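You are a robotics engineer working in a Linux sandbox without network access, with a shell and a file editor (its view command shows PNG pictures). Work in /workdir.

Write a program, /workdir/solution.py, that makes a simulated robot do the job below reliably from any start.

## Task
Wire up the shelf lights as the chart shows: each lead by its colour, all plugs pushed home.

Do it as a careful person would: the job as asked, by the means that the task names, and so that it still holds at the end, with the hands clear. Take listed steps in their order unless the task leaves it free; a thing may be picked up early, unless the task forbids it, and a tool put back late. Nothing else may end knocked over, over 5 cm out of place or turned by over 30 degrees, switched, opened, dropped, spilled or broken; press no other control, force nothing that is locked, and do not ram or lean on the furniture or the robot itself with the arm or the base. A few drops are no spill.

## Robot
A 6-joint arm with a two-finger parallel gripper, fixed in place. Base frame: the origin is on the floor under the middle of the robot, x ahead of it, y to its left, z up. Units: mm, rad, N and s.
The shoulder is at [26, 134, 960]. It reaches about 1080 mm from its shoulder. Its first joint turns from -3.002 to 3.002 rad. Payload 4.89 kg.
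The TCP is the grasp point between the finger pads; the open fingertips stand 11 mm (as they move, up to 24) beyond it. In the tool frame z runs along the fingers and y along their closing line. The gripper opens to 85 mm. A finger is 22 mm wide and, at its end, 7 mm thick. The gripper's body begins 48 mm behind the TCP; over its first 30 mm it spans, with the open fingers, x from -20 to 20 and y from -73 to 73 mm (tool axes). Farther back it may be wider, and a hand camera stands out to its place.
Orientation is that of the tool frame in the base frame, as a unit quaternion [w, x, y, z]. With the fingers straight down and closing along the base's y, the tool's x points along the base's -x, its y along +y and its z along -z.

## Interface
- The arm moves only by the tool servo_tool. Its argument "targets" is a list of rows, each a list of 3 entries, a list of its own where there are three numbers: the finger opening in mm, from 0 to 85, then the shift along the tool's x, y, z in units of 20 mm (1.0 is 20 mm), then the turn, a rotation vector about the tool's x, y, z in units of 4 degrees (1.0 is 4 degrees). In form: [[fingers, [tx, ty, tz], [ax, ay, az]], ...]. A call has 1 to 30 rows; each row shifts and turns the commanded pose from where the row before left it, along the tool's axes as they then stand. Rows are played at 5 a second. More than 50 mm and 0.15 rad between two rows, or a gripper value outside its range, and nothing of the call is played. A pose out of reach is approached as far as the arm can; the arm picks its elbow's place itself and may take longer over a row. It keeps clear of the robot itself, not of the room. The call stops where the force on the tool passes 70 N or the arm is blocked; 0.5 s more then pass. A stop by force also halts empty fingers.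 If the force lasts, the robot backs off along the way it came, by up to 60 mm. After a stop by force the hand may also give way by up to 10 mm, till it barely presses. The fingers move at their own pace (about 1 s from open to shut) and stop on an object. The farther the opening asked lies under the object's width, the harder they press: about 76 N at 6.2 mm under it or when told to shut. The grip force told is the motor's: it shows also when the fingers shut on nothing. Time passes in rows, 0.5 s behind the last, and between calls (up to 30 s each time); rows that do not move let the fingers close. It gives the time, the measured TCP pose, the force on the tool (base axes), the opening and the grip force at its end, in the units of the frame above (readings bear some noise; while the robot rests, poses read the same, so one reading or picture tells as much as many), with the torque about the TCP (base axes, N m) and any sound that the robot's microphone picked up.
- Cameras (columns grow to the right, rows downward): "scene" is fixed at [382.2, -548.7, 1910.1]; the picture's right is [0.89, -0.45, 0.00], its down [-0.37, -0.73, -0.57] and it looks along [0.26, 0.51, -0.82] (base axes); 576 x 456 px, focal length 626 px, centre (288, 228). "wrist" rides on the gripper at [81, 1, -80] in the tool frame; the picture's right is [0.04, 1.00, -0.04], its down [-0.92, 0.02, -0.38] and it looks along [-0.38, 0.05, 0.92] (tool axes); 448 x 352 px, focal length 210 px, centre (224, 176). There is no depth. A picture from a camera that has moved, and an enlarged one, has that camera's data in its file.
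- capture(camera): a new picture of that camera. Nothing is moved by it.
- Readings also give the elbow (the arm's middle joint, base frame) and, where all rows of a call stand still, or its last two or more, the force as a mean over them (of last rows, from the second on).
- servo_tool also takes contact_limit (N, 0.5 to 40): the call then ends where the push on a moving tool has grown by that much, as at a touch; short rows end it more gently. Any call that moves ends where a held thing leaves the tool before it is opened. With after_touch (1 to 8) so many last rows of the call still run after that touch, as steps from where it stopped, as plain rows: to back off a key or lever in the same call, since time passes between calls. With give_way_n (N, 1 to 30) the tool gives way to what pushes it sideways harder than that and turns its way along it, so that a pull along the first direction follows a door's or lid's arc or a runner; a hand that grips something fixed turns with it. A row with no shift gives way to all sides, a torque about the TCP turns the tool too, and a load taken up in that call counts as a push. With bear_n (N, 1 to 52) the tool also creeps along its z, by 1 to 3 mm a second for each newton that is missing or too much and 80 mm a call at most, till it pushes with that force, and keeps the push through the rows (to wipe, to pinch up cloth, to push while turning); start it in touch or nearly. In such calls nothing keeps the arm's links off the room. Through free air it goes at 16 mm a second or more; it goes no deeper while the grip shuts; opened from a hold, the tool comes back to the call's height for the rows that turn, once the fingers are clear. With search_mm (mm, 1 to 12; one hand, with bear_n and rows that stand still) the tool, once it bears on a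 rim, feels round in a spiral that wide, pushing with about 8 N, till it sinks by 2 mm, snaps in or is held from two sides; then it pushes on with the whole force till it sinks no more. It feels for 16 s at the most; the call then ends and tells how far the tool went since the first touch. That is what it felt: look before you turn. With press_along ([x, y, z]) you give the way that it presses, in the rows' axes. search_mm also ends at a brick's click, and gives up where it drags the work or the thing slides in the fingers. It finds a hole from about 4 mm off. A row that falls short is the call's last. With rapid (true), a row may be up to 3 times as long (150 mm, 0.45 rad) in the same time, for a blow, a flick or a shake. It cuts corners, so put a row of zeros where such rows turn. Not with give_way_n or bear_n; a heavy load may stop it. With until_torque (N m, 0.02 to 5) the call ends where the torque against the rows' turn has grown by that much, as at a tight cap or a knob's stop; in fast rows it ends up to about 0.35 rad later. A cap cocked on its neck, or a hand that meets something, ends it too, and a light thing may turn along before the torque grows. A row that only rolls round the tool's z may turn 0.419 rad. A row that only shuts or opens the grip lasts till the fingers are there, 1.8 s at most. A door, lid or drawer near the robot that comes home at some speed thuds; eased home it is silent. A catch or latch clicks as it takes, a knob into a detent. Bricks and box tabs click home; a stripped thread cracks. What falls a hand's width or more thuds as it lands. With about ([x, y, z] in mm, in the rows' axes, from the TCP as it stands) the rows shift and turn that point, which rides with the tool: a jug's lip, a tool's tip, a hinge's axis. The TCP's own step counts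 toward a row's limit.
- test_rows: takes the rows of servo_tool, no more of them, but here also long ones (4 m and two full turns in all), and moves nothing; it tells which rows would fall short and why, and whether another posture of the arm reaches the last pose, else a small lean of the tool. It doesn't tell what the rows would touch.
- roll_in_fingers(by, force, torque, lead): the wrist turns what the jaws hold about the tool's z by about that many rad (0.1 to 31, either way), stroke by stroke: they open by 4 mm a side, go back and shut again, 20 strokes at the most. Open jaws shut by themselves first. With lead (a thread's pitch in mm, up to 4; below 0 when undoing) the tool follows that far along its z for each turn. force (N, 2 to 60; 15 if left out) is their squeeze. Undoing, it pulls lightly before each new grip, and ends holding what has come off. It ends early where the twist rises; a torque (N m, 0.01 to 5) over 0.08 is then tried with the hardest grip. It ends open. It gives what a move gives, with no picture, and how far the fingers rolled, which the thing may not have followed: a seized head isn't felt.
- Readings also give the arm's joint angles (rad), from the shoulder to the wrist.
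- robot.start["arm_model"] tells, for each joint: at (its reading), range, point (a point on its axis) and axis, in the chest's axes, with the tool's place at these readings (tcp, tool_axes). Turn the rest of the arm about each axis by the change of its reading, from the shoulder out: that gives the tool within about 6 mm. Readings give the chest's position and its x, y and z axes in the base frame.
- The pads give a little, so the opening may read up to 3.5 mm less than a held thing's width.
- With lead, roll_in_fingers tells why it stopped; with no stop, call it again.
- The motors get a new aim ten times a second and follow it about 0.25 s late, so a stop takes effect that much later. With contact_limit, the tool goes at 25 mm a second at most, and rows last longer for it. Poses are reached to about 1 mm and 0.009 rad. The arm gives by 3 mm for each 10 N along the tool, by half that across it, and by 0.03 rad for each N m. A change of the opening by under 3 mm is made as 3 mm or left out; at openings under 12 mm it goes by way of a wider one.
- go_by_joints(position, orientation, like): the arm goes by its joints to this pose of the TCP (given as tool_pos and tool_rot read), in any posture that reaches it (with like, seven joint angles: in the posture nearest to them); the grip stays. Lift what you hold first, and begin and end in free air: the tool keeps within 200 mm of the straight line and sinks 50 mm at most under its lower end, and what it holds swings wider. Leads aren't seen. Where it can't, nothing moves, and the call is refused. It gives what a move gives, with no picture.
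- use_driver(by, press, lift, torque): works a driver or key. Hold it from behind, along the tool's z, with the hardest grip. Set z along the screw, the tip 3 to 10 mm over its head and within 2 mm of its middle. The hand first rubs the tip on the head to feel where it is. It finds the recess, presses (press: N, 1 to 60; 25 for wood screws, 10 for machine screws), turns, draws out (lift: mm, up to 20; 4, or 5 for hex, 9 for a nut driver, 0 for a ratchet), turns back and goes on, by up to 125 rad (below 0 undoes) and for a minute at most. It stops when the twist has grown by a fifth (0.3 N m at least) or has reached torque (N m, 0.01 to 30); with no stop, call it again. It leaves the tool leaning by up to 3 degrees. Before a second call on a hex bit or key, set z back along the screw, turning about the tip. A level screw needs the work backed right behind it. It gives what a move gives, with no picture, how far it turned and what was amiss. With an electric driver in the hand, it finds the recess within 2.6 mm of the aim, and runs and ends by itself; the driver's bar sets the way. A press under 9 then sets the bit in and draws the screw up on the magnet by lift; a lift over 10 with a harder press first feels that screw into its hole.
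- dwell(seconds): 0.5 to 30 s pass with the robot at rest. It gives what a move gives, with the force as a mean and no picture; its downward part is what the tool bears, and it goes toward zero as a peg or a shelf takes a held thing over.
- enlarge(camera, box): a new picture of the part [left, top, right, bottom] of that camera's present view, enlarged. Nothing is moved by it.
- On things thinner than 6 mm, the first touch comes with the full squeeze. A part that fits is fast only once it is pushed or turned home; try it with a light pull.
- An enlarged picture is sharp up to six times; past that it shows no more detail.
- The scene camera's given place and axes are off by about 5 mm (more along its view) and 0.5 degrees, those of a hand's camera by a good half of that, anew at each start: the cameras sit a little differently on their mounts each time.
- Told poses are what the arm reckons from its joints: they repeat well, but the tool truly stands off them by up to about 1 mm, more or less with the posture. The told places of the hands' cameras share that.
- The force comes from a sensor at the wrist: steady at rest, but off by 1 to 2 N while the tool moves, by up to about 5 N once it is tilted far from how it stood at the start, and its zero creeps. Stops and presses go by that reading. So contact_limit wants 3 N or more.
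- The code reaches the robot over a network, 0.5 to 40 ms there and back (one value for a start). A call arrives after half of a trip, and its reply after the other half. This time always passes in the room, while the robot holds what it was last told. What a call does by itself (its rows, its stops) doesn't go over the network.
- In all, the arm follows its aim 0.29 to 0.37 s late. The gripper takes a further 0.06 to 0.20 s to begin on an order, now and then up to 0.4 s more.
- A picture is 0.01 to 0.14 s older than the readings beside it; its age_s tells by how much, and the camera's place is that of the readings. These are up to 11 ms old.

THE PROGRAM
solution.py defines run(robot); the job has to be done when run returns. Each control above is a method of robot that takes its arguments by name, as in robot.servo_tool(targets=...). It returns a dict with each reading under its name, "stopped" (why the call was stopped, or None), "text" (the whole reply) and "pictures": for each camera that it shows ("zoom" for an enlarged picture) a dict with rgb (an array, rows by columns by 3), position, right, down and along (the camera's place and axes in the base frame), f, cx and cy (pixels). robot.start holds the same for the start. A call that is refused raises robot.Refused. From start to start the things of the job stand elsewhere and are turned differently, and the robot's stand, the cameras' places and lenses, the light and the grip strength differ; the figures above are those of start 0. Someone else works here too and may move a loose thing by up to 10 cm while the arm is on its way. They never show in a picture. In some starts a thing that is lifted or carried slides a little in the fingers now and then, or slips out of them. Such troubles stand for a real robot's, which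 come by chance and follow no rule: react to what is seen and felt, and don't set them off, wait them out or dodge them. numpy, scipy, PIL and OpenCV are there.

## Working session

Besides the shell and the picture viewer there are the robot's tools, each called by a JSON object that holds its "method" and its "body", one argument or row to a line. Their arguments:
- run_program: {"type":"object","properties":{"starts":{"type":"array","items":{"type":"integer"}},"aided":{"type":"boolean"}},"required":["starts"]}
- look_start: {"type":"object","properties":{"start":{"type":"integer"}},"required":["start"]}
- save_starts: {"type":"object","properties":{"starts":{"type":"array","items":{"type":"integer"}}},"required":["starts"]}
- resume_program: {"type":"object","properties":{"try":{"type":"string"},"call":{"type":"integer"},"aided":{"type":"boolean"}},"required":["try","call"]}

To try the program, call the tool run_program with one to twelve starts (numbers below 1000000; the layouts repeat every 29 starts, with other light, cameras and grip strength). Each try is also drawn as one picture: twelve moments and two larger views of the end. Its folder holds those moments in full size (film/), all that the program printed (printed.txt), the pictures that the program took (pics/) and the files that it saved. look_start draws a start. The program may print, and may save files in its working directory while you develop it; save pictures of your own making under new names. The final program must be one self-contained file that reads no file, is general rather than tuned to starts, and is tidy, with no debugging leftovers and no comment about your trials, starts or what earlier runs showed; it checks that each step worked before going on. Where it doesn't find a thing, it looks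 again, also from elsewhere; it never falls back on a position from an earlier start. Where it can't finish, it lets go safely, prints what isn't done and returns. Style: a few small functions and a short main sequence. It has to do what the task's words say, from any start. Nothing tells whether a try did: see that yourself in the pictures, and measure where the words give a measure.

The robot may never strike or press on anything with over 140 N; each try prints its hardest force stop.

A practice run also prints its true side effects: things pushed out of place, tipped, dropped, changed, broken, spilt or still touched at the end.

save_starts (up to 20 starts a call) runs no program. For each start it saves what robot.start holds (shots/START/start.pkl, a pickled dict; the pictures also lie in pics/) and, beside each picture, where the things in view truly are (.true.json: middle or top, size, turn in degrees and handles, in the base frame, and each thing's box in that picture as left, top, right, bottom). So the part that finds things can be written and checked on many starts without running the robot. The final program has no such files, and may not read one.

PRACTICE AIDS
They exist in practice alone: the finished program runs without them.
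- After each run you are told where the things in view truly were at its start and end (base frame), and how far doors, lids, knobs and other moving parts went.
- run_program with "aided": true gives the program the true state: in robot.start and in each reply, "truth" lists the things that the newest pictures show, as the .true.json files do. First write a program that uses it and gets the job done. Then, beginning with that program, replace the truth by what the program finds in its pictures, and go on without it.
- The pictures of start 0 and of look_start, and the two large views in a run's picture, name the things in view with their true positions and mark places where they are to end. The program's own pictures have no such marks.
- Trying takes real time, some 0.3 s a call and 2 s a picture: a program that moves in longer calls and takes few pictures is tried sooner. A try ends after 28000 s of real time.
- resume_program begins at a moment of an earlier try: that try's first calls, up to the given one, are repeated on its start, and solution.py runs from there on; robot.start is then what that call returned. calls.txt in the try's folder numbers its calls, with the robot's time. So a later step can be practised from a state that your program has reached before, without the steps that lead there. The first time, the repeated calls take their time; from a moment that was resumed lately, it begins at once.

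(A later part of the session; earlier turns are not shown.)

View /workdir/runs/050_start310003/film.png

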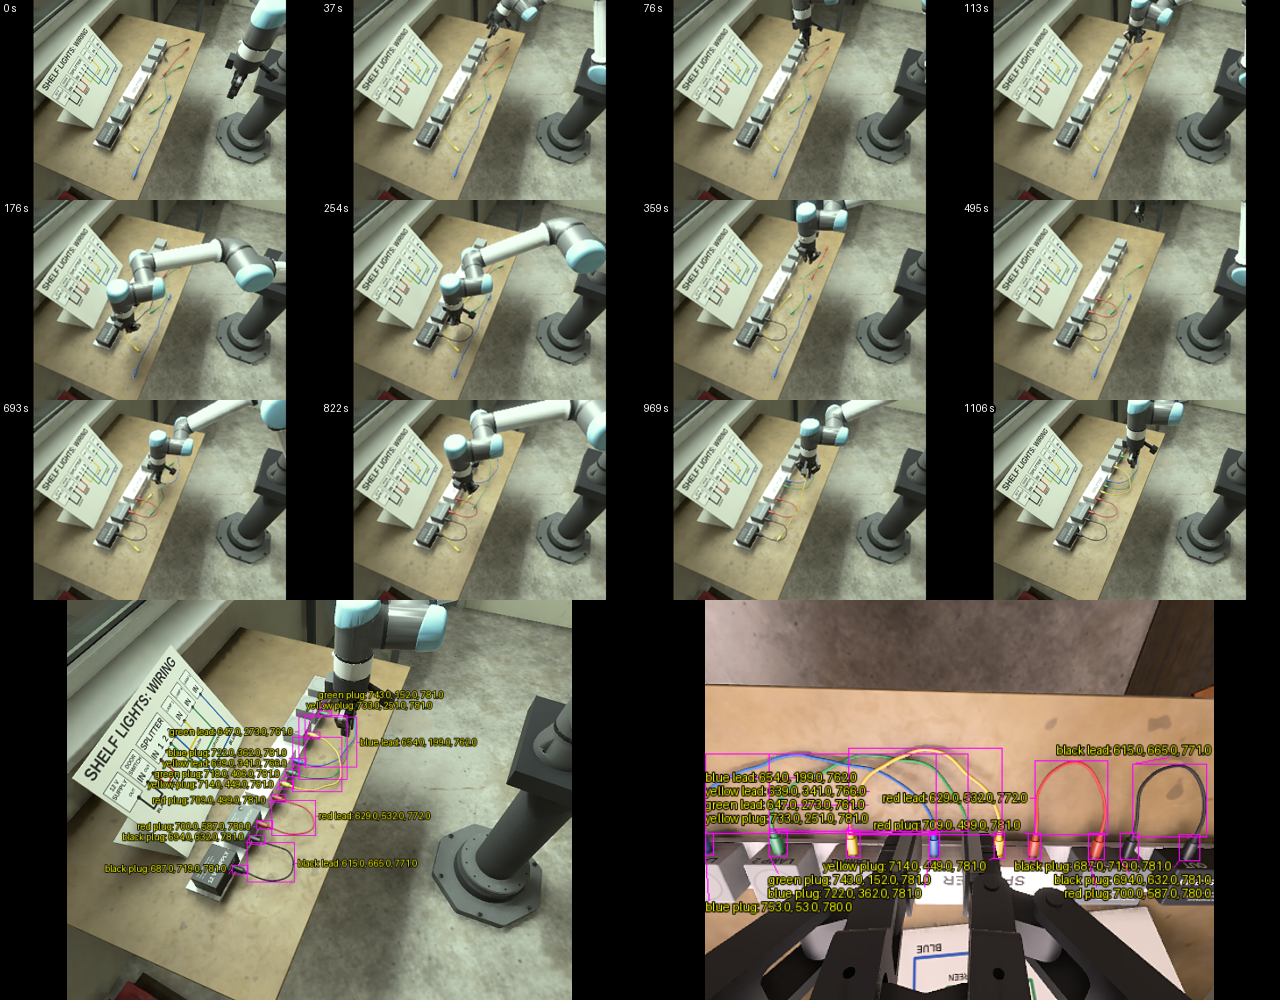

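```bash
cd /workdir && sed -n 140,620p solution.py
```

```text
    def on_level(self, pixels, z):
        ray = (pixels - self.centre) / self.f @ self.axes[:, :2].T + self.axes[:, 2]
        return self.pos + ray * (z - self.pos[2]) / ray[..., 2:]

    def sample(self, points, image=None):
        return cv2.remap(self.rgb if image is None else image, self.project(points).astype(np.float32), None,
                         cv2.INTER_LINEAR, borderMode=cv2.BORDER_REPLICATE)


def view_of(picture):
    axes = np.column_stack([picture[name] for name in ("right", "down", "along")])
    return View(picture["rgb"], np.array(picture["position"]), axes, picture["f"],
                np.array([picture["cx"], picture["cy"]]) - 0.5)


class Camera:
    def __init__(self, robot, arm):
        self.robot, self.arm, self.error = robot, arm, np.zeros(6)
        self.mount = view_of(robot.start["pictures"]["wrist"]).in_frame(arm.pos, arm.axes)
        self.size = np.array(self.mount.rgb.shape[1::-1])

    def aim(self, target, distance, *choices):
        """Put the target amid what the fingers leave free, in the first orientation that is in reach."""
        sight = self.mount.pos + distance * np.array([-0.2, 0, 0.98])
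        poses = [(target - tool_axes(angles) @ sight, angles) for angles in choices]
        self.arm.travel(*next((pose for pose in poses if self.arm.reaches(*pose)), poses[-1]))

    def pixels(self, points):
        return self.mount.corrected(self.error).project((points - self.arm.pos) @ self.arm.axes)

    def zoom(self, pixel, times):
        half = self.size / 2 / times
        pixel = np.clip(pixel, half, self.size - half)
        box = [int(round(v)) for v in (*(pixel - half), *(pixel + half))]
        view = view_of(self.robot.enlarge(camera="wrist", box=box)["pictures"]["zoom"])
        return view.corrected(self.error).in_frame(self.arm.origin, self.arm.frame)

    def shows(self, view, points):
        """Which points lie in the picture and not behind the nearly shut fingers."""
        pixels, ray = view.project(points), (points - view.pos) @ self.arm.axes
        ahead, aside = -ray[..., 0] / ray[..., 2], np.abs(ray[..., 1] / ray[..., 2])
        return np.all((pixels > 0) & (pixels < self.size - 1), axis=-1) & (ahead < np.where(aside < 0.45, 0.56, 0.9))


# Finding the sockets

# The sockets from the left: supply out, switch in and out, splitter in and 1 to 3, lamps 1 to 3.
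SOCKET_SPACING = np.array([671.0, 582, 538, 446, 398, 356, 314, 200, 100, 0])


def log_grey(rgb, blur):
    return np.log(cv2.GaussianBlur(rgb.astype(np.float32).mean(axis=2), (0, 0), blur) + 10)


def dark_dots(view, z):
    """Lone dark dots, as points on the level z, and their contrast."""
    grey, contrast = log_grey(view.rgb, 1.2), 0
    for radius in (6, 9):
        ring = cv2.circle(np.zeros((19, 19), np.uint8), (9, 9), radius, 1)
        low, high = cv2.erode(grey, ring), cv2.dilate(grey, ring)
        contrast = np.maximum(contrast, low - grey - 0.7 * (high - low))
    contrast = cv2.GaussianBlur(contrast, (0, 0), 1.5)
    rows, cols = np.nonzero((contrast == ndimage.maximum_filter(contrast, 11)) & (contrast > 0.05))
    return view.on_level(np.column_stack([cols, rows]), z), contrast[rows, cols]


def socket_row(views, z):
    """The sockets of the splitter and the lamps as they appear on the level z, or None."""
    dots, contrast = (np.concatenate(part) for part in zip(*(dark_dots(view, z) for view in views)))
    best, best_score = None, 0
    for first in dots:
        for last in dots:
            length = np.linalg.norm(first - last)
            if first[1] - last[1] < 0.7 * length or not 280 < length < 700:
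                continue
            row = last + np.outer(SOCKET_SPACING[3:] / SOCKET_SPACING[3], first - last)
            gaps = np.linalg.norm(row[:, None] - dots, axis=2)
            hit = gaps.min(axis=1) < 0.012 * length
            score = contrast[gaps.argmin(axis=1)[hit]].sum()
            if hit.sum() >= 6 and score > best_score:
                best, best_score = row, score
    return best


def sight_row(camera, target, distance, angles):
    camera.aim(target, distance, angles)
    row = camera.pixels(target)[1]
    views = [camera.zoom([column, row], 2) for column in (0, camera.size[0])]
    return views[0].pos, socket_row(views, target[2])


def find_sockets(robot, camera):
    """Search for the sockets from place to place; each time two sightings agree, give their rough places."""
    scene = view_of(robot.start["pictures"]["scene"])
    middle = scene.on_level(scene.centre, robot.start["chest position"][2] - 180)
    for shift in ((100, -70), (100, -200), (100, 60), (200, -100), (20, -100), (180, 40), (180, -240)):
        eye, row = sight_row(camera, middle + [*shift, 0], 370, (0, 0.65, 0))
        if row is None:
            continue
        yaw = np.arctan2(row[-1, 0] - row[0, 0], row[0, 1] - row[-1, 1])
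        eye2, row2 = sight_row(camera, row[2], 340, (yaw - 0.4, 0.85, 0))
        if row2 is None:
            continue
        rays, rays2 = (row - eye) / (row - eye)[:, 2:], (row2 - eye2) / (row2 - eye2)[:, 2:]
        rise = np.sum((row2 - row) * (rays - rays2)) / np.sum((rays - rays2) ** 2)
        row, row2 = row + rise * rays, row2 + rise * rays2
        if np.abs(row - row2).max() < 10:
            yield row2[-1] + np.outer(SOCKET_SPACING / SOCKET_SPACING[3], row2[0] - row2[-1])


def socket_pixel(view, guess, left):
    """The pixel of the socket's round rim near the guess, or None."""
    steps = np.arange(-110, 111) * 0.125
    grid = guess + steps[None, :, None] * left + steps[:, None, None] * UP
    slope = np.array(np.gradient(log_grey(view.sample(grid), 1.2)))
    slope /= np.linalg.norm(slope, axis=0) + 0.015
    offset = np.mgrid[-32:33, -32:33]
    distance = np.linalg.norm(offset, axis=0) + 1e-9
    score = 0
    for radius in range(21, 28):
        ring = np.exp(-(distance - radius) ** 2 / 2)
        score = np.maximum(score, sum(cv2.filter2D(s, -1, o / distance * ring / ring.sum())
                                      for s, o in zip(slope, offset)))
    return view.project(grid.reshape(-1, 3)[score.argmax()]) if score.max() > 0.55 else None


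def adjust(sightings, sockets):
    """Fit the camera's mounting error and the sockets, which lie in a level line, to the sightings."""
    def misfit(x):
        points = sockets + x[6:].reshape(-1, 3)
        forward = np.cross(unit(points[0] - points[-1]), UP)
        spread = points - points.mean(axis=0)
        seen = [(view.corrected(x[:6]).project(points[i]) - pixel) * np.linalg.norm(points[i] - view.pos) / view.f
                for i, view, pixel in sightings]
        return np.concatenate([*seen, spread @ UP, spread @ forward, 0.08 * x[:3], 0.04 * x[3:6], 0.005 * x[6:]])

    fit = least_squares(misfit, np.zeros(6 + sockets.size), loss="soft_l1", f_scale=0.3)
    good = np.linalg.norm(fit.fun[:2 * len(sightings)].reshape(-1, 2), axis=1) < 1
    counts = np.bincount([s[0] for s, ok in zip(sightings, good) if ok], minlength=len(sockets))
    return fit.x[:6], sockets + fit.x[6:].reshape(-1, 3), counts


def measure_sockets(camera, sockets):
    """Look at every socket from several sides; this also calibrates the camera."""
    left = unit(sockets[0] - sockets[-1])
    yaw = np.arctan2(-left[0], left[1])
    sightings = []
    for index, turn, pitch in ((4, 0, 0.85), (1, 0.5, 0.4), (1, 0, 0.85), (1, -0.4, 0.7), (4, -0.9, 0.35),
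                               (5, 0, 0.25), (5, 0.9, 0.35), (8, -0.6, 0.5), (8, 0, 0.85), (9, 0.4, 0.5)):
        camera.aim(sockets[index], 190, (yaw + turn, pitch, 0))
        for i, (socket, pixel) in enumerate(zip(sockets, camera.pixels(sockets))):
            if np.linalg.norm(socket - sockets[index]) < 170 and np.all((pixel > 12) & (pixel < camera.size - 12)):
                view = camera.zoom(pixel, 6)
                found = socket_pixel(view, socket, left)
                if found is not None:
                    sightings.append((i, view, found))
    error, sockets, counts = adjust(sightings, sockets)
    if counts.min() < 1 or counts.sum() < 18:
        return None
    camera.error = error
    return sockets


# Seeing the leads

# From here on, places are in the bench frame: its origin is on the table under the socket of lamp 3,
# x points into the sockets and y runs to the left along the rail.
RAIL_ENDS, TABLE_ENDS = (-45, 762), (-255, 885)
BOX_HEIGHT, SOCKET_HEIGHT = 58.0, 35.0
PLUG_RADIUS, BODY_HALF, PIN_LENGTH, CABLE = 6.25, 13.0, 9.5, 4.3
# The chart: each colour's two sockets in the order of plugging, and the lead's length from plug to plug.
LEADS = {"black": (0, 1), "red": (2, 3), "blue": (9, 6), "green": (8, 5), "yellow": (7, 4)}
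LENGTHS = {"black": 282, "red": 282, "blue": 442, "green": 402, "yellow": 362}
LOOP_DEPTH = 128.0


def patch(along, across, spacing=1.0):
    """Points that fill a rectangle and its mirror image across the x axis."""
    a, b = (np.linspace(*span, int((span[1] - span[0]) / spacing) + 1) for span in (along, across))
    return np.array([(x, side * y, 0) for x in a for y in b for side in (1, -1)])


def turned(points, yaw):
    return points @ Rotation.from_euler("z", yaw).as_matrix().T


def by_rail(points, margin):
    x, y = points[..., 0], points[..., 1]
    return (x > -margin) & (y > RAIL_ENDS[0] - margin) & (y < RAIL_ENDS[1] + margin)


def apart(points, other):
    """The distance as seen from above."""
    return np.linalg.norm(points[..., :2] - other[..., :2], axis=-1)


def disc(size):
    return cv2.getStructuringElement(cv2.MORPH_ELLIPSE, (int(size) | 1,) * 2)


def ramp(value, zero, one):
    return np.clip((value - zero) / (one - zero), 0, 1)


@dataclass
class Spot:
    """A plug's middle or a point of a cable, with the direction toward the lead's end."""
    pos: np.ndarray
    yaw: float
    score: float = 1.0

    def reversed(self):
        return Spot(self.pos, self.yaw + np.pi)


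class Map:
    """How much each point of a level grid looks like each lead."""

    def __init__(self, low, high, z, cell):
        self.cell = cell
        self.grid = np.stack(np.broadcast_arrays(*np.mgrid[low[0]:high[0]:cell, low[1]:high[1]:cell], z), axis=-1)
        self.x, self.y = self.grid[..., 0], self.grid[..., 1]
        self.layers = {colour: np.zeros(self.x.shape, np.float32) for colour in LEADS}
        self.range = np.full(self.x.shape, np.inf)

    def add(self, view, usable):
        if usable.sum() < 100:
            return
        rgb = view.sample(self.grid)
        distance = np.where(usable, np.linalg.norm(self.grid - view.pos, axis=2), np.inf)
        nearer = distance < self.range
        self.range[nearer] = distance[nearer]
        rgb[~usable] = np.median(rgb[usable], axis=0)
        for colour, layer in colour_layers(rgb, self.cell).items():
            self.layers[colour][nearer] = layer[nearer]
        self.layers["black"][by_rail(self.grid, 12)] = 0  # the rail's shadow

    def read(self, layer, points):
        cells = (points[..., :2] - self.grid[0, 0, :2]) / self.cell
        return ndimage.map_coordinates(layer, np.moveaxis(cells, -1, 0), order=1)


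def colour_layers(rgb, cell):
    """Tell the leads by their hue and by how they stand out from the table round them."""
    def tones(image):
        log = np.log(cv2.GaussianBlur(image.astype(np.float32), (0, 0), 0.7) + 8)
        return np.array([log[..., 0] - log[..., 1], log[..., 1] - log[..., 2], log.max(axis=2)])

    red, yellow, light = own = tones(rgb)
    redder, yellower, lighter = own - tones(cv2.medianBlur(rgb, int(90 / cell) | 1))
    bright = ramp(light, 5.4, 5.5)  # where the picture is overexposed, blue looks cyan and yellow white
    layers = {
        "red": ramp(redder, 0.12, 0.28) * ramp(red - yellow, 0, 0.15) * ramp(lighter + redder, -0.2, 0.1),
        "yellow": ramp(yellower, 0.12, 0.3) * ramp(yellow - red, 0, 0.15) * ramp(lighter + yellower, -0.05, 0.2)
        * ramp(red, -0.15, -0.07),
        "green": ramp(red, -0.08, -0.2) * ramp(redder, -0.12, -0.25) * ramp(yellow - 0.06 * bright, -0.05, 0.05),
        "blue": ramp(red + yellow - 0.18 * bright, -0.25, -0.45) * ramp(yellow - 0.14 * bright, -0.05, -0.15),
    }
    glare = bright * ramp(lighter - redder + 0.3 * yellower, 0.05, 0.13) \
        * ramp(red, -0.12, -0.06) * ramp(yellow, -0.03, 0.03)
    layers["yellow"] = np.maximum(layers["yellow"], glare * cv2.dilate(layers["yellow"], disc(17 / cell)))
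    coloured = cv2.dilate(np.maximum.reduce(list(layers.values())), disc(5))
    greyer = np.clip(-redder - yellower, -0.4, 0.4) / np.clip(np.median(red + yellow), 0.25, 0.5)
    layers["black"] = ramp(np.minimum(-lighter, 0.7) + 0.75 * greyer, 0.6, 0.9) * (1 - coloured) * (1 - bright)
    return {colour: cv2.morphologyEx(layer, cv2.MORPH_CLOSE, disc(7 / cell)) for colour, layer in layers.items()}


# Parts of an outline with their weights: the colour is expected in some and not in the others.
PLUG_OUTLINE = [(patch((-12.5, 12.5), (0.75, 5.75), 1.25), 0.8), (patch((-21, -14), (0.5, 2.5)), 0.1),
                (patch((-34, -24), (0.5, 0.5)), 0.1), (patch((-12, 12), (7, 9), 2), -0.35),
                (patch((14, 18), (3.5, 6)), -0.15), (patch((-19, -15), (5, 6.5)), -0.1),
                (patch((16, 28), (0.5, 1.5)), -0.1)]
SEATED_OUTLINE = [(patch((-12.5, -1), (0.75, 5.75), 1.25), 0.7), (patch((-22.5, -14), (0.5, 2.5)), 0.3),
                  (patch((-12, -1), (7, 9), 2), -0.3), (patch((-20, -13.5), (5, 6.5)), -0.2),
                  (patch((-30, -23.5), (3, 4)), -0.1)]
CABLE_OUTLINE = [(patch((-12, 12), (0.5, 1.5)), 1.0), (patch((-12, 12), (3, 5)), -0.7)]


def fit_outline(seen, colour, outline, pos, yaws, reach):
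    """The best place for the outline within reach of pos, from coarse to fine."""
    points = np.concatenate([part for part, _ in outline])
    weights = np.concatenate([np.full(len(part), weight / len(part)) for part, weight in outline])
    for spread in (0.14, 0.05, 0.02, 0):
        places = pos + patch((-reach, reach), (0, reach), reach / 2)
        scores = np.array([seen.read(seen.layers[colour], places[:, None] + turned(points, yaw)) @ weights
                           for yaw in yaws])
        i, j = np.unravel_index(scores.argmax(), scores.shape)
        pos, yaws, reach = places[j], yaws[i] + np.linspace(-spread, spread, 5), reach / 2.5
    return Spot(pos, yaws[0], scores.max())


def find_plugs(seen, colour):
    """The plugs of this colour, the clearest first."""
    thick = cv2.GaussianBlur(seen.layers[colour], (0, 0), 5 / seen.cell)
    fits, plugs = [], []
    while thick.max() > 0.5 and len(fits) < 8:
        peak = seen.grid.reshape(-1, 3)[thick.argmax()]
        fits.append(fit_outline(seen, colour, PLUG_OUTLINE, peak, np.arange(24) * np.pi / 12, 6))
        thick[np.hypot(seen.x - peak[0], seen.y - peak[1]) < 22] = 0
    for plug in sorted(fits, key=lambda fit: -fit.score):
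        if plug.score > 0.62 and all(np.linalg.norm(plug.pos - other.pos) > 35 for other in plugs):
            plugs.append(plug)
    return plugs


def trace_cable(seen, colour, start):
    """Spots every 6 mm along the cable, backward from this one."""
    spots, reach, bends = [start], np.arange(2, 26, 2.0), np.linspace(-0.5, 0.5, 21)
    while len(spots) * 6 < LENGTHS[colour] - 48:
        last = spots[-1]
        ways = np.array([heading(last.yaw + bend) for bend in bends])
        scores = seen.read(seen.layers[colour], last.pos - reach[:, None, None] * ways).mean(axis=0)
        best = np.argmax(ndimage.gaussian_filter1d(scores, 1) - 0.3 * bends ** 2)
        if scores[best] < 0.15:
            break
        spots.append(Spot(last.pos - 6 * ways[best], last.yaw + bends[best], 1.5 * scores[best]))
    return spots


def far_end(seen, colour, start, length):
    """The point so far backward along the lead, which is taken to run straight where it is not seen."""
    cable = trace_cable(seen, colour, start)[:int(length / 6) + 1]
    return cable[-1].pos - (length + 6 - 6 * len(cable)) * heading(cable[-1].yaw)


class Bench:
    """What is known of the job: the sockets, which hold a plug, which snapped, and the grips tried."""

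    def __init__(self, arm, camera, sockets):
        self.arm, self.camera = arm, camera
        self.plugged, self.snapped, self.gaps, self.tried = set(), set(), {}, []
        self.misses = 0  # overviews in a row that gave no grip
        left = sockets[0] - sockets[-1]
        arm.set_frame(np.array([*sockets[-1, :2], sockets[:, 2].mean() - SOCKET_HEIGHT]), np.arctan2(-left[0], left[1]))
        self.sockets = (sockets - arm.origin) @ arm.frame
        self.edge = self.find_edge()

    def look_down(self, target, distance, times, yaws=(0,), pitch=-0.15):
        self.camera.aim(target, distance, *((yaw, lean, 0) for lean in np.arange(pitch, 0.7, 0.15) for yaw in yaws))
        return self.camera.zoom(self.camera.pixels(target), times)

    def find_edge(self):
        """The x of the table's front edge: the strongest line along the rail."""
        view = self.look_down(np.array([-200.0, 250, 0]), 330, 1.3)
        grid = Map((-290, 80), (-120, 420), 0, 1.0).grid
        picture = np.log(view.sample(grid) + 10.0)
        change = np.linalg.norm(picture[6:] - picture[:-6], axis=2)
        return grid[3 + ndimage.gaussian_filter1d(np.percentile(change, 40, axis=1), 2).argmax(), 0, 0]

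    def inside(self, points):
        """How far the points are from going over the table's edge."""
        x, y = points[..., 0], points[..., 1]
        return np.minimum.reduce([x - self.edge, y - TABLE_ENDS[0], TABLE_ENDS[1] - y])

    def paint(self, seen, view):
        behind = seen.grid + (view.pos - seen.grid) * (BOX_HEIGHT - seen.grid[..., 2:]) / view.pos[2]
        free = (seen.x > self.edge + 3) & ~by_rail(seen.grid, 1) & ~by_rail(behind, 0)
        seen.add(view, free & self.camera.shows(view, seen.grid))

    def overview(self):
        """A map of the table before the rail; after misses it is taken from other places."""
        seen = Map((self.edge, TABLE_ENDS[0]), (70, TABLE_ENDS[1]), 5, 1.0)
        stations = [-20, 215, 450, 690] if self.misses % 2 == 0 else [-130, 100, 330, 570, 740]
        for y in stations[::1 if self.arm.pos[1] < 330 else -1]:
            self.paint(seen, self.look_down(np.array([-125.0 + 20 * (self.misses % 3), y, 0]), 340, 1.45))
        return seen

    def close_up(self, pos, *orientation):
        seen = Map(pos - 60, pos + 60, pos[2], 0.5)
        self.paint(seen, self.look_down(pos, 200, 2.4, *orientation))
        return seen

    def open_sockets(self, colour):
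        return [index for index in LEADS[colour] if index not in self.plugged]

    def anchors(self, colour):
        return [self.sockets[index] for index in LEADS[colour] if index in self.plugged]

    def queue(self):
        """The leads still to be plugged in, a half-done one first."""
        return sorted((c for c in LEADS if self.open_sockets(c)), key=lambda c: len(self.open_sockets(c)))

    def accepts(self, grip):
        """Poor grips wait for more misses."""
        return grip is not None and grip.cost < 3 + 3 * self.misses

    def earlier(self, colour):
        """The leads that are plugged in before this one."""
        return set(LEADS) - set(self.queue()[self.queue().index(colour):])


# Planning grips and routes

OPENING = 20.0
FEEL_DEPTH = 4.0
CARRY_HEIGHT = 50.0
PITCHES = (0, 0.12, 0.24, 0.36, 0.48)
FINGERTIPS = patch((-11, 11), (OPENING / 2, OPENING / 2 + 7), 1.75) + 24 * UP
# Points on the underside of the hand in the tool frame: fingertips, fingers, knuckles and camera.
HAND = np.concatenate([FINGERTIPS, patch((-11, 11), (23, 23), 2) + 14 * UP, patch((-20, 20), (0, 24), 8) - 14 * UP,
                       patch((-14, 14), (40, 40), 7) - 20 * UP, patch((-14, 14), (44, 44), 7) - 27 * UP,
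                       patch((62, 110), (0, 24), 8) - 64 * UP])


@dataclass
class Grip:
    """A way to take a lead: at its plug, or at its cable so far behind the plug.
    The leading end is the one that draws its lead behind it on the way to the socket."""
    colour: str
    spot: Spot
    behind: float
    pos: np.ndarray
    angles: tuple
    firm: bool
    cost: float
    leading: bool = True


def obstacle_heights(bench, seen, colour):
    """How high the other leads stand over the map. After misses the hand may brush a finished loop aside."""
    heights = np.zeros(seen.x.shape)
    for other in set(LEADS) - {colour}:
        layer = seen.layers[other]
        if other == "black":  # what is thinner than a cable is a shadow
            layer = cv2.morphologyEx(layer, cv2.MORPH_OPEN, disc(3 / seen.cell))
        thick = ndimage.maximum_filter(cv2.GaussianBlur(layer, (0, 0), 4 / seen.cell), int(13 / seen.cell)) > 0.8
        yields = bench.misses > 1 and not bench.open_sockets(other)
        height = 0 if yields else np.where(thick, 2 * PLUG_RADIUS, CABLE)
        for anchor in bench.anchors(other):
            height = np.maximum(height, np.interp(apart(seen.grid, anchor), (30, 35) if yields else (50, 130), (42, 0)))
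        heights = np.maximum(heights, height * (layer > 0.6))
    return heights


def loop_heights(bench, seen, colours):
    """How high these leads will stand over the map once plugged in. A narrow loop shuts in what it surrounds."""
    loops = np.zeros(seen.x.shape, np.uint8)
    for colour in colours:
        first, second = bench.sockets[list(LEADS[colour])] - seen.grid[0, 0]
        middle, width = ((first[1] + second[1]) / 2, first[0]), abs(first[1] - second[1])
        for thickness in (14, cv2.FILLED) if width < 120 else (14,):
            cv2.ellipse(loops, (middle, (width, 2 * LOOP_DEPTH), 0), 1, thickness)
    return loops * np.interp(-seen.x, (50, 115), (42, CABLE))


def free_room(bench, seen, colour):
    """The distance from each point of the map to another lead, the rail or the table's edge."""
    others = np.maximum.reduce([layer for other, layer in seen.layers.items() if other != colour])
    taken = ndimage.binary_opening(others > 0.6) | by_rail(seen.grid, 35) | (seen.x < bench.edge + 20)
    return ndimage.distance_transform_edt(~taken & np.isfinite(seen.range)) * seen.cell


def grip_position(spot, angles):
    """The TCP's place with the fingertips on the table round the spot, clear of a plug's front."""
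    axes, ahead = tool_axes(angles), heading(angles[0])
    tips = FINGERTIPS @ axes.T
    pos = spot.pos + ahead * (BODY_HALF - 3.5 - (tips @ ahead).max())
    upward = np.cross(ahead, axes[:, 1])
    return pos + upward * (-tips[:, 2].min() - pos[2]) / upward[2]


def socket_angles(bench, index, pitch):
    """The orientation in which a plug held at this pitch reaches the socket, or None."""
    held = (grip_position(Spot(PLUG_RADIUS * UP, 0), (0, pitch, 0)) - PLUG_RADIUS * UP) @ tool_axes((0, pitch, 0))
    goal, choices = bench.sockets[index] - [8, 0, 0], [(0, pitch, roll) for roll in (0, 0.12, 0.24, 0.36)]
    return next((angles for angles in choices if bench.arm.reaches(goal + tool_axes(angles) @ held, angles)), None)


def plan_grip(bench, seen, heights, colour, spot, behind=0.0):
    """The best way to take the lead at this spot, or None. Only a firm grip will do for plugging in."""
    crossed, shared = (np.mean(seen.read(heights, spot.pos + turned(patch((-14, 12), (0, width)), spot.yaw)) > 2)
                       for width in (3, OPENING / 2 + 2))
    if crossed > 0.07 or spot.score < 0.6 or spot.pos[0] < bench.edge + 8 or 0 < behind < 40:
        return None
    grips, rolls = [], [0] if behind else [0, 0.08, -0.08, 0.16, -0.16, 0.24, -0.24]
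    for flip, pitch, roll in product((0, np.pi), PITCHES[:4] if behind else PITCHES, rolls):
        angles = (spot.yaw + flip, pitch, roll)
        pos = grip_position(spot, angles)
        hand = pos + HAND @ tool_axes(angles).T
        tall = np.where(hand[:, 0] > 70, 300, BOX_HEIGHT + CABLE) * by_rail(hand, 2)
        rest = (np.maximum(seen.read(heights, hand), tall) - hand[:, 2]).max()
```

```bash
cd /workdir && sed -n 620,1081p solution.py
```

```text
        rest = (np.maximum(seen.read(heights, hand), tall) - hand[:, 2]).max()
        if rest + 17 * abs(roll) > (0.5 if behind else CABLE + 0.2) or not bench.arm.reaches(pos + 25 * UP, angles):
            continue
        firm = not (behind or flip or abs(roll) > 0.1) and \
            socket_angles(bench, bench.open_sockets(colour)[0], pitch) is not None
        cost = (not firm) + 0.7 * (rest > 0.5) + (2 if behind else 0.5) * pitch + 2 * abs(roll)
        if behind:
            cost += 6 * (shared > 0.05) + 0.3 * max(0, -bench.arm.posture(pos, angles)[2])
        elif shared > 0.11:
            pos = pos + (CABLE + FEEL_DEPTH) * UP  # stay above the cable that lies beside the plug
        grips.append(Grip(colour, spot, behind, pos, angles, firm, cost))
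    return min(grips, key=lambda grip: grip.cost, default=None)


def hidden_end(bench, seen, colour, known):
    """Like a loose end, for one whose plug is not made out: it begins farthest from the known end."""
    labels, _ = ndimage.label((seen.layers[colour] > 0.5) & ~by_rail(seen.grid, 30))
    points = seen.grid[(labels > 0) & (np.bincount(labels.flat)[labels] > 120)]
    points = points[np.all([apart(points, end) < LENGTHS[colour] for end in known], axis=0)].reshape(-1, 3)
    if not len(points):
        return []
    origin = known[0] if known else points.mean(axis=0)
    far = points[apart(points, origin).argmax()]
    tip, back = (points[apart(points, far) < reach].mean(axis=0) for reach in (6, 25))
    last = trace_cable(seen, colour, Spot(tip, yaw_of(back - tip)))[:12][-1]
    cable = trace_cable(seen, colour, last.reversed())
    missing = LENGTHS[colour] - max(apart(last.pos, origin), 6 * len(cable))
    unseen = np.clip(missing, 30, 340) if bench.inside(last.pos) < 15 else 10
    return [(spot, unseen + 6 * i) for i, spot in enumerate(cable[:30])]


def loose_ends(bench, seen, colour):
    """For each loose end, a hanging or else the leading one first: its spots and how far they lie behind the plug."""
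    anchors, ends = bench.anchors(colour), []
    plugs = [plug for plug in find_plugs(seen, colour)
             if all(45 < apart(plug.pos, anchor) < LENGTHS[colour] + 20 for anchor in anchors)][:2 - len(anchors)]
    for plug in plugs:
        cable = trace_cable(seen, colour, Spot(plug.pos - 24 * heading(plug.yaw), plug.yaw))
        ends.append([(plug, 0.0)] + [(spot, 24.0 + 6 * i) for i, spot in enumerate(cable[:36])])
    if len(plugs) + len(anchors) < 2:
        ends.append(hidden_end(bench, seen, colour, anchors + [plug.pos for plug in plugs]))
    first, second = bench.sockets[list(LEADS[colour]), 1]

    def order(end):
        spot, behind = end[0]
        hangs = behind and bench.inside(spot.pos) <= 15
        return not hangs, spot.pos[1] * (second - first)

    return sorted(filter(None, ends), key=order)


def study(bench):
    """An overview, with a closer look at each end of the next lead that it leaves in doubt."""
    seen = bench.overview()
    for (spot, behind), *_ in loose_ends(bench, seen, bench.queue()[0]):
        if behind or spot.score < 0.72:
            bench.paint(seen, bench.look_down(spot.pos, 200, 2.4))
    return seen


def lead_grips(bench, seen, colour, ends):
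    """All ways to take this lead now. Its trailing plug is a last resort if it lies beyond a plugged lead."""
    heights = obstacle_heights(bench, seen, colour)
    goal, taken = bench.sockets[bench.open_sockets(colour)[0], 1], bench.sockets[list(bench.plugged), 1]
    for end in ends:
        for grip in filter(None, (plan_grip(bench, seen, heights, colour, *place) for place in end)):
            if end is not ends[0]:
                beyond = np.any((taken - goal) * (taken - grip.spot.pos[1]) < 0)
                grip = replace(grip, leading=False, cost=grip.cost + 2.2 + 2 * beyond)
            grip.cost += 0.005 * (grip.behind - end[0][1])
            grip.cost += 1.5 * any(grip.behind and apart(grip.pos, anchor) < 130 for anchor in bench.anchors(colour))
            grip.cost += sum(1.2 for old in bench.tried if (old.colour, old.firm) == (colour, grip.firm)
                             and np.linalg.norm(old.spot.pos - grip.spot.pos) < 20)
            yield grip


def drag_route(bench, seen, grip):
    """Places and yaws for a lead's first plug that leave its second one in free room, not beyond a plugged lead."""
    first, second = bench.sockets[list(LEADS[grip.colour]), 1]
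    way, length = np.sign(first - second), LENGTHS[grip.colour]
    slack = length - 48 - np.hypot(seen.x, seen.y - first)
    turning = first + way * (15 + 3 * np.maximum(slack, 0))
    score = np.minimum(free_room(bench, seen, grip.colour), 38) - np.maximum(0.15 * slack, -slack)
    for y in bench.sockets[list(bench.plugged), 1]:
        score -= 30 * (way * (second - y) > 0) * (way * (seen.y - y) < 35)
    score[(way * (seen.y - first) > 0) | (turning > bench.sockets[0, 1] + 20) | (turning < -110)] = -np.inf
    best = np.unravel_index(score.argmax(), score.shape)
    lane, end = np.clip(seen.x[best] + 25, bench.edge + 85, -65), turning[best]
    start = grip.spot.pos[1] + way * min(80, 0.4 * way * (end - grip.spot.pos[1]))
    stops = [(start, length / 3), (end - way * 30, length / 3), (end, CARRY_HEIGHT)]
    if grip.leading:
        stops = [(y, z) for y, z in stops if way * (y - grip.spot.pos[1]) > 20]
    else:
        stops[0] = (end - way * 0.8 * length, length)
    return [(np.array([lane, y, z]), way * 1.45) for y, z in stops]


def socket_route(bench, seen, grip, index):
    """Poses that bring the held plug before its socket. A trailing plug first lifts its whole lead clear."""
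    socket, pitch = bench.sockets[index], grip.angles[1]
    angles = socket_angles(bench, index, pitch)
    height = CARRY_HEIGHT if grip.leading else LENGTHS[grip.colour]
    route = [(np.array([min(grip.spot.pos[0], -60), grip.spot.pos[1], height]), grip.angles)]
    if not bench.anchors(grip.colour):
        route += [(place, (yaw, pitch, 0)) for place, yaw in drag_route(bench, seen, grip)]
    return route + [(np.array([-70, socket[1], CARRY_HEIGHT]), angles), (socket - [34, 0, 0], angles)]


def towed(end, start, places):
    """Where a lead's end goes, as if on a stiff link, when a spot of the lead is moved from start to each place."""
    length = apart(end, start)
    for hand in np.linspace(start, places, 15):
        end = hand + length * unit((end - hand) * [1, 1, 0])
    return end


def safe_places(bench, seen, grip):
    """Where the gripped spot can go without pulling on a plugged end or pushing a loose one off the table."""
    start, rest = grip.spot.pos, max(LENGTHS[grip.colour] - grip.behind, 30)
    places = seen.grid[25:int(-bench.edge) - 55:10, 155:-120:10].reshape(-1, 3)
    safe = apart(places, start) < 320
    if (seen.layers[grip.colour][seen.x < bench.edge + 12] > 0.6).sum() > 12:
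        safe &= places[:, 0] > min(start[0] - 5, -70)
    if bench.anchors(grip.colour):
        return places[safe & (apart(places, bench.anchors(grip.colour)[0]) < rest - 25)]
    rear, carried = far_end(seen, grip.colour, grip.spot, rest), ramp(rest, 300, 100)
    after = (1 - carried) * towed(rear, start, places) + carried * (rear + places - start)
    return places[safe & (bench.inside(after) > min(35, bench.inside(rear)))]


def layings(bench, seen, grip, end, hoist):
    """Safe places, each with a turn of the hand and how the plug at this end will lie then."""
    spot, places = grip.spot, safe_places(bench, seen, grip)
    if not grip.behind:
        return [(place, turn, Spot(place, spot.yaw + turn)) for place, turn in product(places, np.linspace(-1, 1, 5))]
    if hoist:
        return [(place, wrap(yaw - spot.yaw), Spot(place + grip.behind * heading(yaw), yaw))
                for place in places if abs(place[0] - 0.7 * bench.edge) < 15 for yaw in (-np.pi / 2, np.pi / 2)]
    if bench.inside(end) < 0:  # a long overhang comes up a part at a time
        end = spot.pos + (end - spot.pos) * min(1, 110 / apart(end, spot.pos))
    pulling = places[(places - spot.pos) @ unit(end - spot.pos) < -25]
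    return [(place, wrap(yaw_of(plug - place) - yaw_of(end - spot.pos)), Spot(plug, yaw_of(plug - place)))
            for place, plug in zip(pulling, towed(end, spot.pos, pulling))]


def best_first(bench, seen, grip, loops, options):
    """The layings sorted by how free the plug will lie and stay, and by how little they disturb."""
    anchors = bench.anchors(grip.colour)
    finished = sum((seen.layers[c] for c in LEADS if not bench.open_sockets(c)), np.zeros(seen.x.shape))
    room = np.minimum(free_room(bench, seen, grip.colour), ndimage.distance_transform_edt(loops == 0) + 5)
    before = np.array([old.spot.pos for old in bench.tried + [grip] if old.colour == grip.colour])

    def cost(option):
        place, turn, plug = option
        snags = seen.read(finished, np.linspace(grip.spot.pos, place, 100)).max() > 0.6
        off_lane = 0 if grip.leading else abs(place[0] - 0.6 * bench.edge)
        here, ahead = seen.read(room, np.array([plug.pos, plug.pos + 35 * len(anchors) * heading(plug.yaw)]))
        overhang = max(0, 30 - bench.inside(place - 90 * heading(grip.spot.yaw + turn)))
        spring = sum(max(0, 0.76 * LENGTHS[grip.colour] - apart(plug.pos, anchor)) for anchor in anchors)
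        return 0.06 * apart(grip.spot.pos, place) + 20 * snags + 4 * abs(turn) + 0.3 * (off_lane + overhang + spring) \
            + 3 * np.sum(apart(before, plug.pos) < 35) - min(32, here, ahead + 12)

    return sorted((option for option in options if abs(option[1]) < 1.8), key=cost)


def aside_route(bench, seen, grip):
    """Poses that bring the gripped spot to where its plug can be taken firmly, or None.
    An end that hangs over the table's edge is lifted first; if its lead is loose, it is hoisted clear and laid out."""
    arm, loops = bench.arm, loop_heights(bench, seen, bench.earlier(grip.colour))
    end = far_end(seen, grip.colour, grip.spot.reversed(), grip.behind)
    hangs, low = bool(bench.inside(end) < 0), 16 if grip.behind else 30
    hoist = hangs and not bench.anchors(grip.colour)
    high = max(60, grip.behind + 30) if hoist else 60 if hangs else low
    options = best_first(bench, seen, grip, loops, layings(bench, seen, grip, end, hoist))
    for heights, (place, turn, plug) in product((loops, 0 * loops), options):
        angles = (grip.angles[0] + turn, grip.angles[1], 0)
        stops = np.array([(-70, plug.pos[1], high)] * hoist + [(*place[:2], low)])
        winds = abs(arm.unwound(place, angles)[0] - arm.unwound(grip.pos, grip.angles)[0]) > np.pi
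        if not winds and bench.inside(plug.pos) > 20 and all(arm.reaches(stop + 25 * UP, angles) for stop in stops):
            again = plan_grip(bench, seen, heights, grip.colour, plug)
            if again and again.firm:
                above = grip.spot.pos + 0.2 * hangs * (place - grip.spot.pos)
                return [(np.array([*above[:2], high]), grip.angles)] + [(stop, angles) for stop in stops]
    return None


def gets_covered(bench, seen, colour, plug):
    """Whether the rail or the next lead's loop will keep the fingers from this plug."""
    heights = loop_heights(bench, seen, bench.earlier(bench.queue()[1]))
    return plan_grip(bench, seen, heights, colour, plug) is None


def choose_grip(bench, seen):
    """The next grip: first a plug that would be covered, then the next lead."""
    grips = []
    for rank, colour in enumerate(bench.queue()):
        ends = loose_ends(bench, seen, colour)
        urgent = rank and ends and gets_covered(bench, seen, colour, ends[0][0][0]) \
            and sum(old.colour == colour for old in bench.tried) < 4
        for grip in lead_grips(bench, seen, colour, ends):
            if urgent and grip.leading:
                grips.append(replace(grip, firm=False, cost=grip.cost - 3))
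            else:
                grips.append(replace(grip, cost=grip.cost + rank + 5 * bool(rank)))
    grips = sorted(filter(bench.accepts, grips), key=lambda grip: grip.cost)
    return next((grip for grip in grips if grip.firm or aside_route(bench, seen, grip)), None)


# Handling

HARDEST_PUSH = 57.0
MOST_ROUNDS = 100


def tip_height(arm):
    return arm.pos[2] + (FINGERTIPS @ arm.axes[2]).min()


def rise(arm, height, **options):
    """Draw the hand up along its fingers' plane till the fingertips are at this height."""
    upward = np.cross(heading(arm.angles[0]), arm.axes[:, 1])
    return arm.move(arm.pos + upward * max(0, height - tip_height(arm)) / upward[2], step=12, rest=0, **options)


def let_go(arm):
    """Open and lift the hand clear. A loop that hangs on the fingers is slackened till it slides off."""
    if arm.opening != OPENING:
        arm.grip(OPENING)
    for limit in range(6, 22, 2):
        if rise(arm, 130 if limit == 6 else 280, contact_limit=limit):
            break
        arm.move(arm.pos + [np.clip(-55 - arm.pos[0], 0, 20), 0, 0], step=5, contact_limit=6)


def feel_table(bench, seen):
    """Touch a bare place of the table and count heights from there."""
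    arm = bench.arm
    room = np.minimum(free_room(bench, seen, None), 35) - 0.04 * np.abs(seen.y - 250)
    place = seen.grid.reshape(-1, 3)[room.argmax()]
    arm.travel(place + 45 * UP, (0, 0, 0))
    touched = not arm.move(place + 5 * UP, step=2.5, contact_limit=4)
    if touched and abs(tip_height(arm)) < 3:
        bench.sockets -= tip_height(arm) * UP
        arm.origin += tip_height(arm) * UP
        arm.note(arm.reply)
    let_go(arm)


def recheck(bench, grip):
    """Plan the grip anew from close by; None if the lead is no longer there."""
    colour, yaw = grip.colour, grip.spot.yaw
    pos = np.array([*grip.spot.pos[:2], CABLE / 2 if grip.behind else PLUG_RADIUS])
    seen = bench.close_up(pos, (grip.angles[0], 0))
    if grip.behind:
        spot = fit_outline(seen, colour, CABLE_OUTLINE, pos, yaw + np.linspace(-0.3, 0.3, 5), 4)
        spots = [fit_outline(seen, colour, CABLE_OUTLINE, near.pos, [near.yaw], 1)
                 for near in trace_cable(seen, colour, spot)[:6]]
    else:
        spots = [plug for plug in find_plugs(seen, colour) if np.linalg.norm(plug.pos - pos) < 25][:1]
    heights = obstacle_heights(bench, seen, colour)
    grips = (plan_grip(bench, seen, heights, colour, spot, grip.behind + 6 * i) for i, spot in enumerate(spots))
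    found = next(filter(bench.accepts, grips), None)
    return found and replace(found, leading=grip.leading, firm=found.firm and grip.firm)


def holds(arm, grip):
    return arm.reply["gripper_force"] > 4 and (arm.width < 8 if grip.behind else 10.5 < arm.width < 15)


def take(arm, grip):
    """Feel down to the table and shut the fingers. Gives the gripped spot in the tool frame, or None."""
    upward = np.cross(heading(grip.angles[0]), tool_axes(grip.angles)[:, 1])
    arm.move(grip.pos + 70 * upward, grip.angles, rest=0)
    arm.move(grip.pos + 28 * upward, grip.angles, step=5, contact_limit=5)
    arm.move(grip.pos - FEEL_DEPTH * upward, grip.angles, step=2.5, contact_limit=4)
    height = tip_height(arm)
    if height > (2.5 if grip.behind else 7.5):
        return None
    arm.grip(1.5 if grip.behind else 0)
    if not holds(arm, grip):
        return None
    grip.firm &= height < 2.2
    return (np.array([*grip.spot.pos[:2], min(height, 1.5) + arm.width / 2]) - arm.pos) @ arm.axes * [1, 0, 1]


def carry(arm, grip, held, route):
    """Bring the held spot through the poses. Gives what went wrong, if anything."""
    for place, angles in route:
        arrived = arm.move(place - tool_axes(angles) @ held, angles, step=10, rest=0, contact_limit=6)
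        if not holds(arm, grip):
            return "slipped out of the fingers"
        if not arrived:
            return "caught on something"
    return None


def put_down(arm):
    """Lower what is held to the table, and let go."""
    if arm.opening < OPENING:
        arm.move(arm.pos - (tip_height(arm) - 2) * UP, step=5, contact_limit=4)
    let_go(arm)


def move_aside(bench, seen, grip, held):
    """Lay the held lead where its plug can be taken firmly. Gives what went wrong, if anything."""
    route = aside_route(bench, seen, grip)
    return carry(bench.arm, grip, held, route) if route else "had no free place to go"


def force_step(arm, force):
    """A small shift toward pushing into the socket with this force, and not sideways."""
    return np.clip((arm.force + [force, 0, 0]) / [4, 8, 8], -4, 3)


def gap_to(bench, index, held):
    """How far the held plug still has to go."""
    return bench.sockets[index, 0] - BODY_HALF - (bench.arm.pos + bench.arm.axes @ held)[0]


def push_home(bench, index, held):
    """Push harder step by step till the plug snaps in, then ease off. One that jams is rocked about its pin."""
    arm, socket = bench.arm, bench.sockets[index]
    rocking = [] if index in bench.snapped else 4 * [0.05] + 6 * [-0.05] + 2 * [0.05]
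    for tilt in 7 * [0] + rocking:
        if not arm.heard_snap and (not tilt or gap_to(bench, index, held) > -1.2):
            angles = arm.angles + [0, tilt, 0]
            shift = np.minimum(force_step(arm, HARDEST_PUSH), [gap_to(bench, index, held) + 2, 3, 3])
            arm.move(socket + tool_axes(angles) @ ((arm.pos - socket) @ arm.axes) + shift, angles, step=1.5)
    if arm.heard_snap:
        bench.snapped.add(index)
    for _ in range(10):
        if arm.force[0] < -7:
            arm.move(arm.pos + force_step(arm, 0), step=1.5)


def insert(bench, index, held):
    """Put the held plug into the socket before it. False if its pin finds no way in."""
    arm = bench.arm
    arm.heard_snap = False

    def entered():
        deep = gap_to(bench, index, held) < PIN_LENGTH - 3.5
        return deep or arm.heard_snap or "held from two sides" in arm.reply["text"]

    arm.move(arm.pos + [gap_to(bench, index, held) + 4, 0, 0], step=1.2, contact_limit=24)
    if not entered():
        arm.move(arm.pos, bear_n=20, search_mm=5, press_along=list(arm.axes[0]))
    if not entered():
        return False
    push_home(bench, index, held)
    return True


def plug_in(bench, seen, grip, held):
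    """Carry the firmly held plug to its socket and push it home. Gives what went wrong, if anything."""
    arm, index = bench.arm, bench.open_sockets(grip.colour)[0]
    route = socket_route(bench, seen, grip, index)
    socket, angles = bench.sockets[index], route[-1][1]
    lifted = rise(arm, CARRY_HEIGHT - 10, contact_limit=6)
    trouble = carry(arm, grip, held, route) if lifted else "caught on something"
    if trouble:
        return trouble
    arm.move(socket - [32, 0, 0] - tool_axes(angles) @ held, angles, contact_limit=6)
    if not (holds(arm, grip) and insert(bench, index, held)):
        arm.move(arm.pos - [40, 0, 0], step=3)
        outward = np.sign(socket[1] - bench.sockets[list(LEADS[grip.colour]), 1].mean())
        yaw = outward * (-1.2 if bench.anchors(grip.colour) else 1.2)
        carry(arm, grip, held, [(socket - [70, 0, 0], (yaw, angles[1], 0))])
        return "found no way into its socket"
    let_go(arm)
    bench.plugged.add(index)
    confirm(bench, index)
    return None if index in bench.plugged else "did not stay in its socket"


def stands_out(bench, index):
    """How far the plug in this socket is seen to stand out; None if none of its colour is seen."""
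    colour = next(colour for colour in LEADS if index in LEADS[colour])
    middle = bench.sockets[index] - [BODY_HALF, 0, 0]
    seen = bench.close_up(middle, (np.pi / 2,), 0.15)
    plug = fit_outline(seen, colour, SEATED_OUTLINE, middle - [3, 0, 0], [0], 4)
    return middle[0] - plug.pos[0] if plug.score > 0.55 and abs(plug.pos[1] - middle[1]) < 3 else None


def push_again(bench, index):
    """Take the cable right behind the plug and push on the plug's back; False if no lead is there."""
    arm = bench.arm
    angles = next(filter(None, (socket_angles(bench, index, pitch) for pitch in PITCHES)))
    axes = tool_axes(angles)
    held = 17 * UP + (11 / np.cos(angles[1]) + BODY_HALF) * axes[0]
    pos = bench.sockets[index] - [BODY_HALF + 8, 0, 0] - axes @ held
    arm.move(pos - 50 * axes[:, 2], angles)
    if arm.move(pos, angles, step=5, contact_limit=5):
        arm.grip(0)
    found, arm.heard_snap = arm.width > 0.6, False
    if found and arm.opening == 0:
        push_home(bench, index, held)
    let_go(arm)
    return found


def confirm(bench, index):
    """A plug that snapped in and is seen not to have moved since is home; any other is pushed again."""
    gap = stands_out(bench, index)
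    if index in bench.snapped and gap is not None and gap < bench.gaps.setdefault(index, gap) + 1.5:
        return
    bench.gaps.pop(index, None)
    if not push_again(bench, index):
        bench.plugged.discard(index)
        bench.snapped.discard(index)


def handle(bench, seen, planned):
    """Take a lead and either plug it in or lay it where that can be done."""
    bench.tried.append(planned)
    grip = recheck(bench, planned)
    held = take(bench.arm, grip) if grip else None
    if held is None:
        trouble = "could not be gripped"
    elif grip.firm:
        trouble = plug_in(bench, seen, grip, held)
    else:
        trouble = move_aside(bench, seen, grip, held)
    put_down(bench.arm)
    if trouble:
        print(f"The {planned.colour} lead {trouble}; looking again.")


def wire_up(bench):
    """Look and handle one lead at a time, till all plugs are confirmed or no grip is left."""
    feel_table(bench, bench.overview())
    for _ in range(MOST_ROUNDS):
        seen = study(bench)
        grip = choose_grip(bench, seen)
        if grip:
            handle(bench, seen, grip)
        bench.misses = 0 if grip else bench.misses + 1
        if not bench.queue() or bench.misses == 3:
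            for index in sorted(bench.plugged):
                confirm(bench, index)
        if not bench.queue() or bench.misses > 4:
            break


def run(robot):
    arm = Arm(robot)
    camera = Camera(robot, arm)
    measured = (measure_sockets(camera, rough) for rough in find_sockets(robot, camera))
    sockets = next((found for found in measured if found is not None), None)
    if sockets is None:
        print("Not done: the sockets were not found, so no lead is plugged in.")
        return
    arm.grip(OPENING)
    bench = Bench(arm, camera, sockets)
    try:
        wire_up(bench)
    except robot.Refused as refusal:
        print(f"The robot refused a call: {refusal}")
        put_down(arm)
    arm.travel(np.array([-160.0, 330, 250]), (0, 0, 0))
    missing = ", ".join(colour for colour in LEADS if not bench.snapped.issuperset(LEADS[colour]))
    print(f"Not done: a plug has not snapped home on these leads: {missing}." if missing else "All ten plugs are home.")
```

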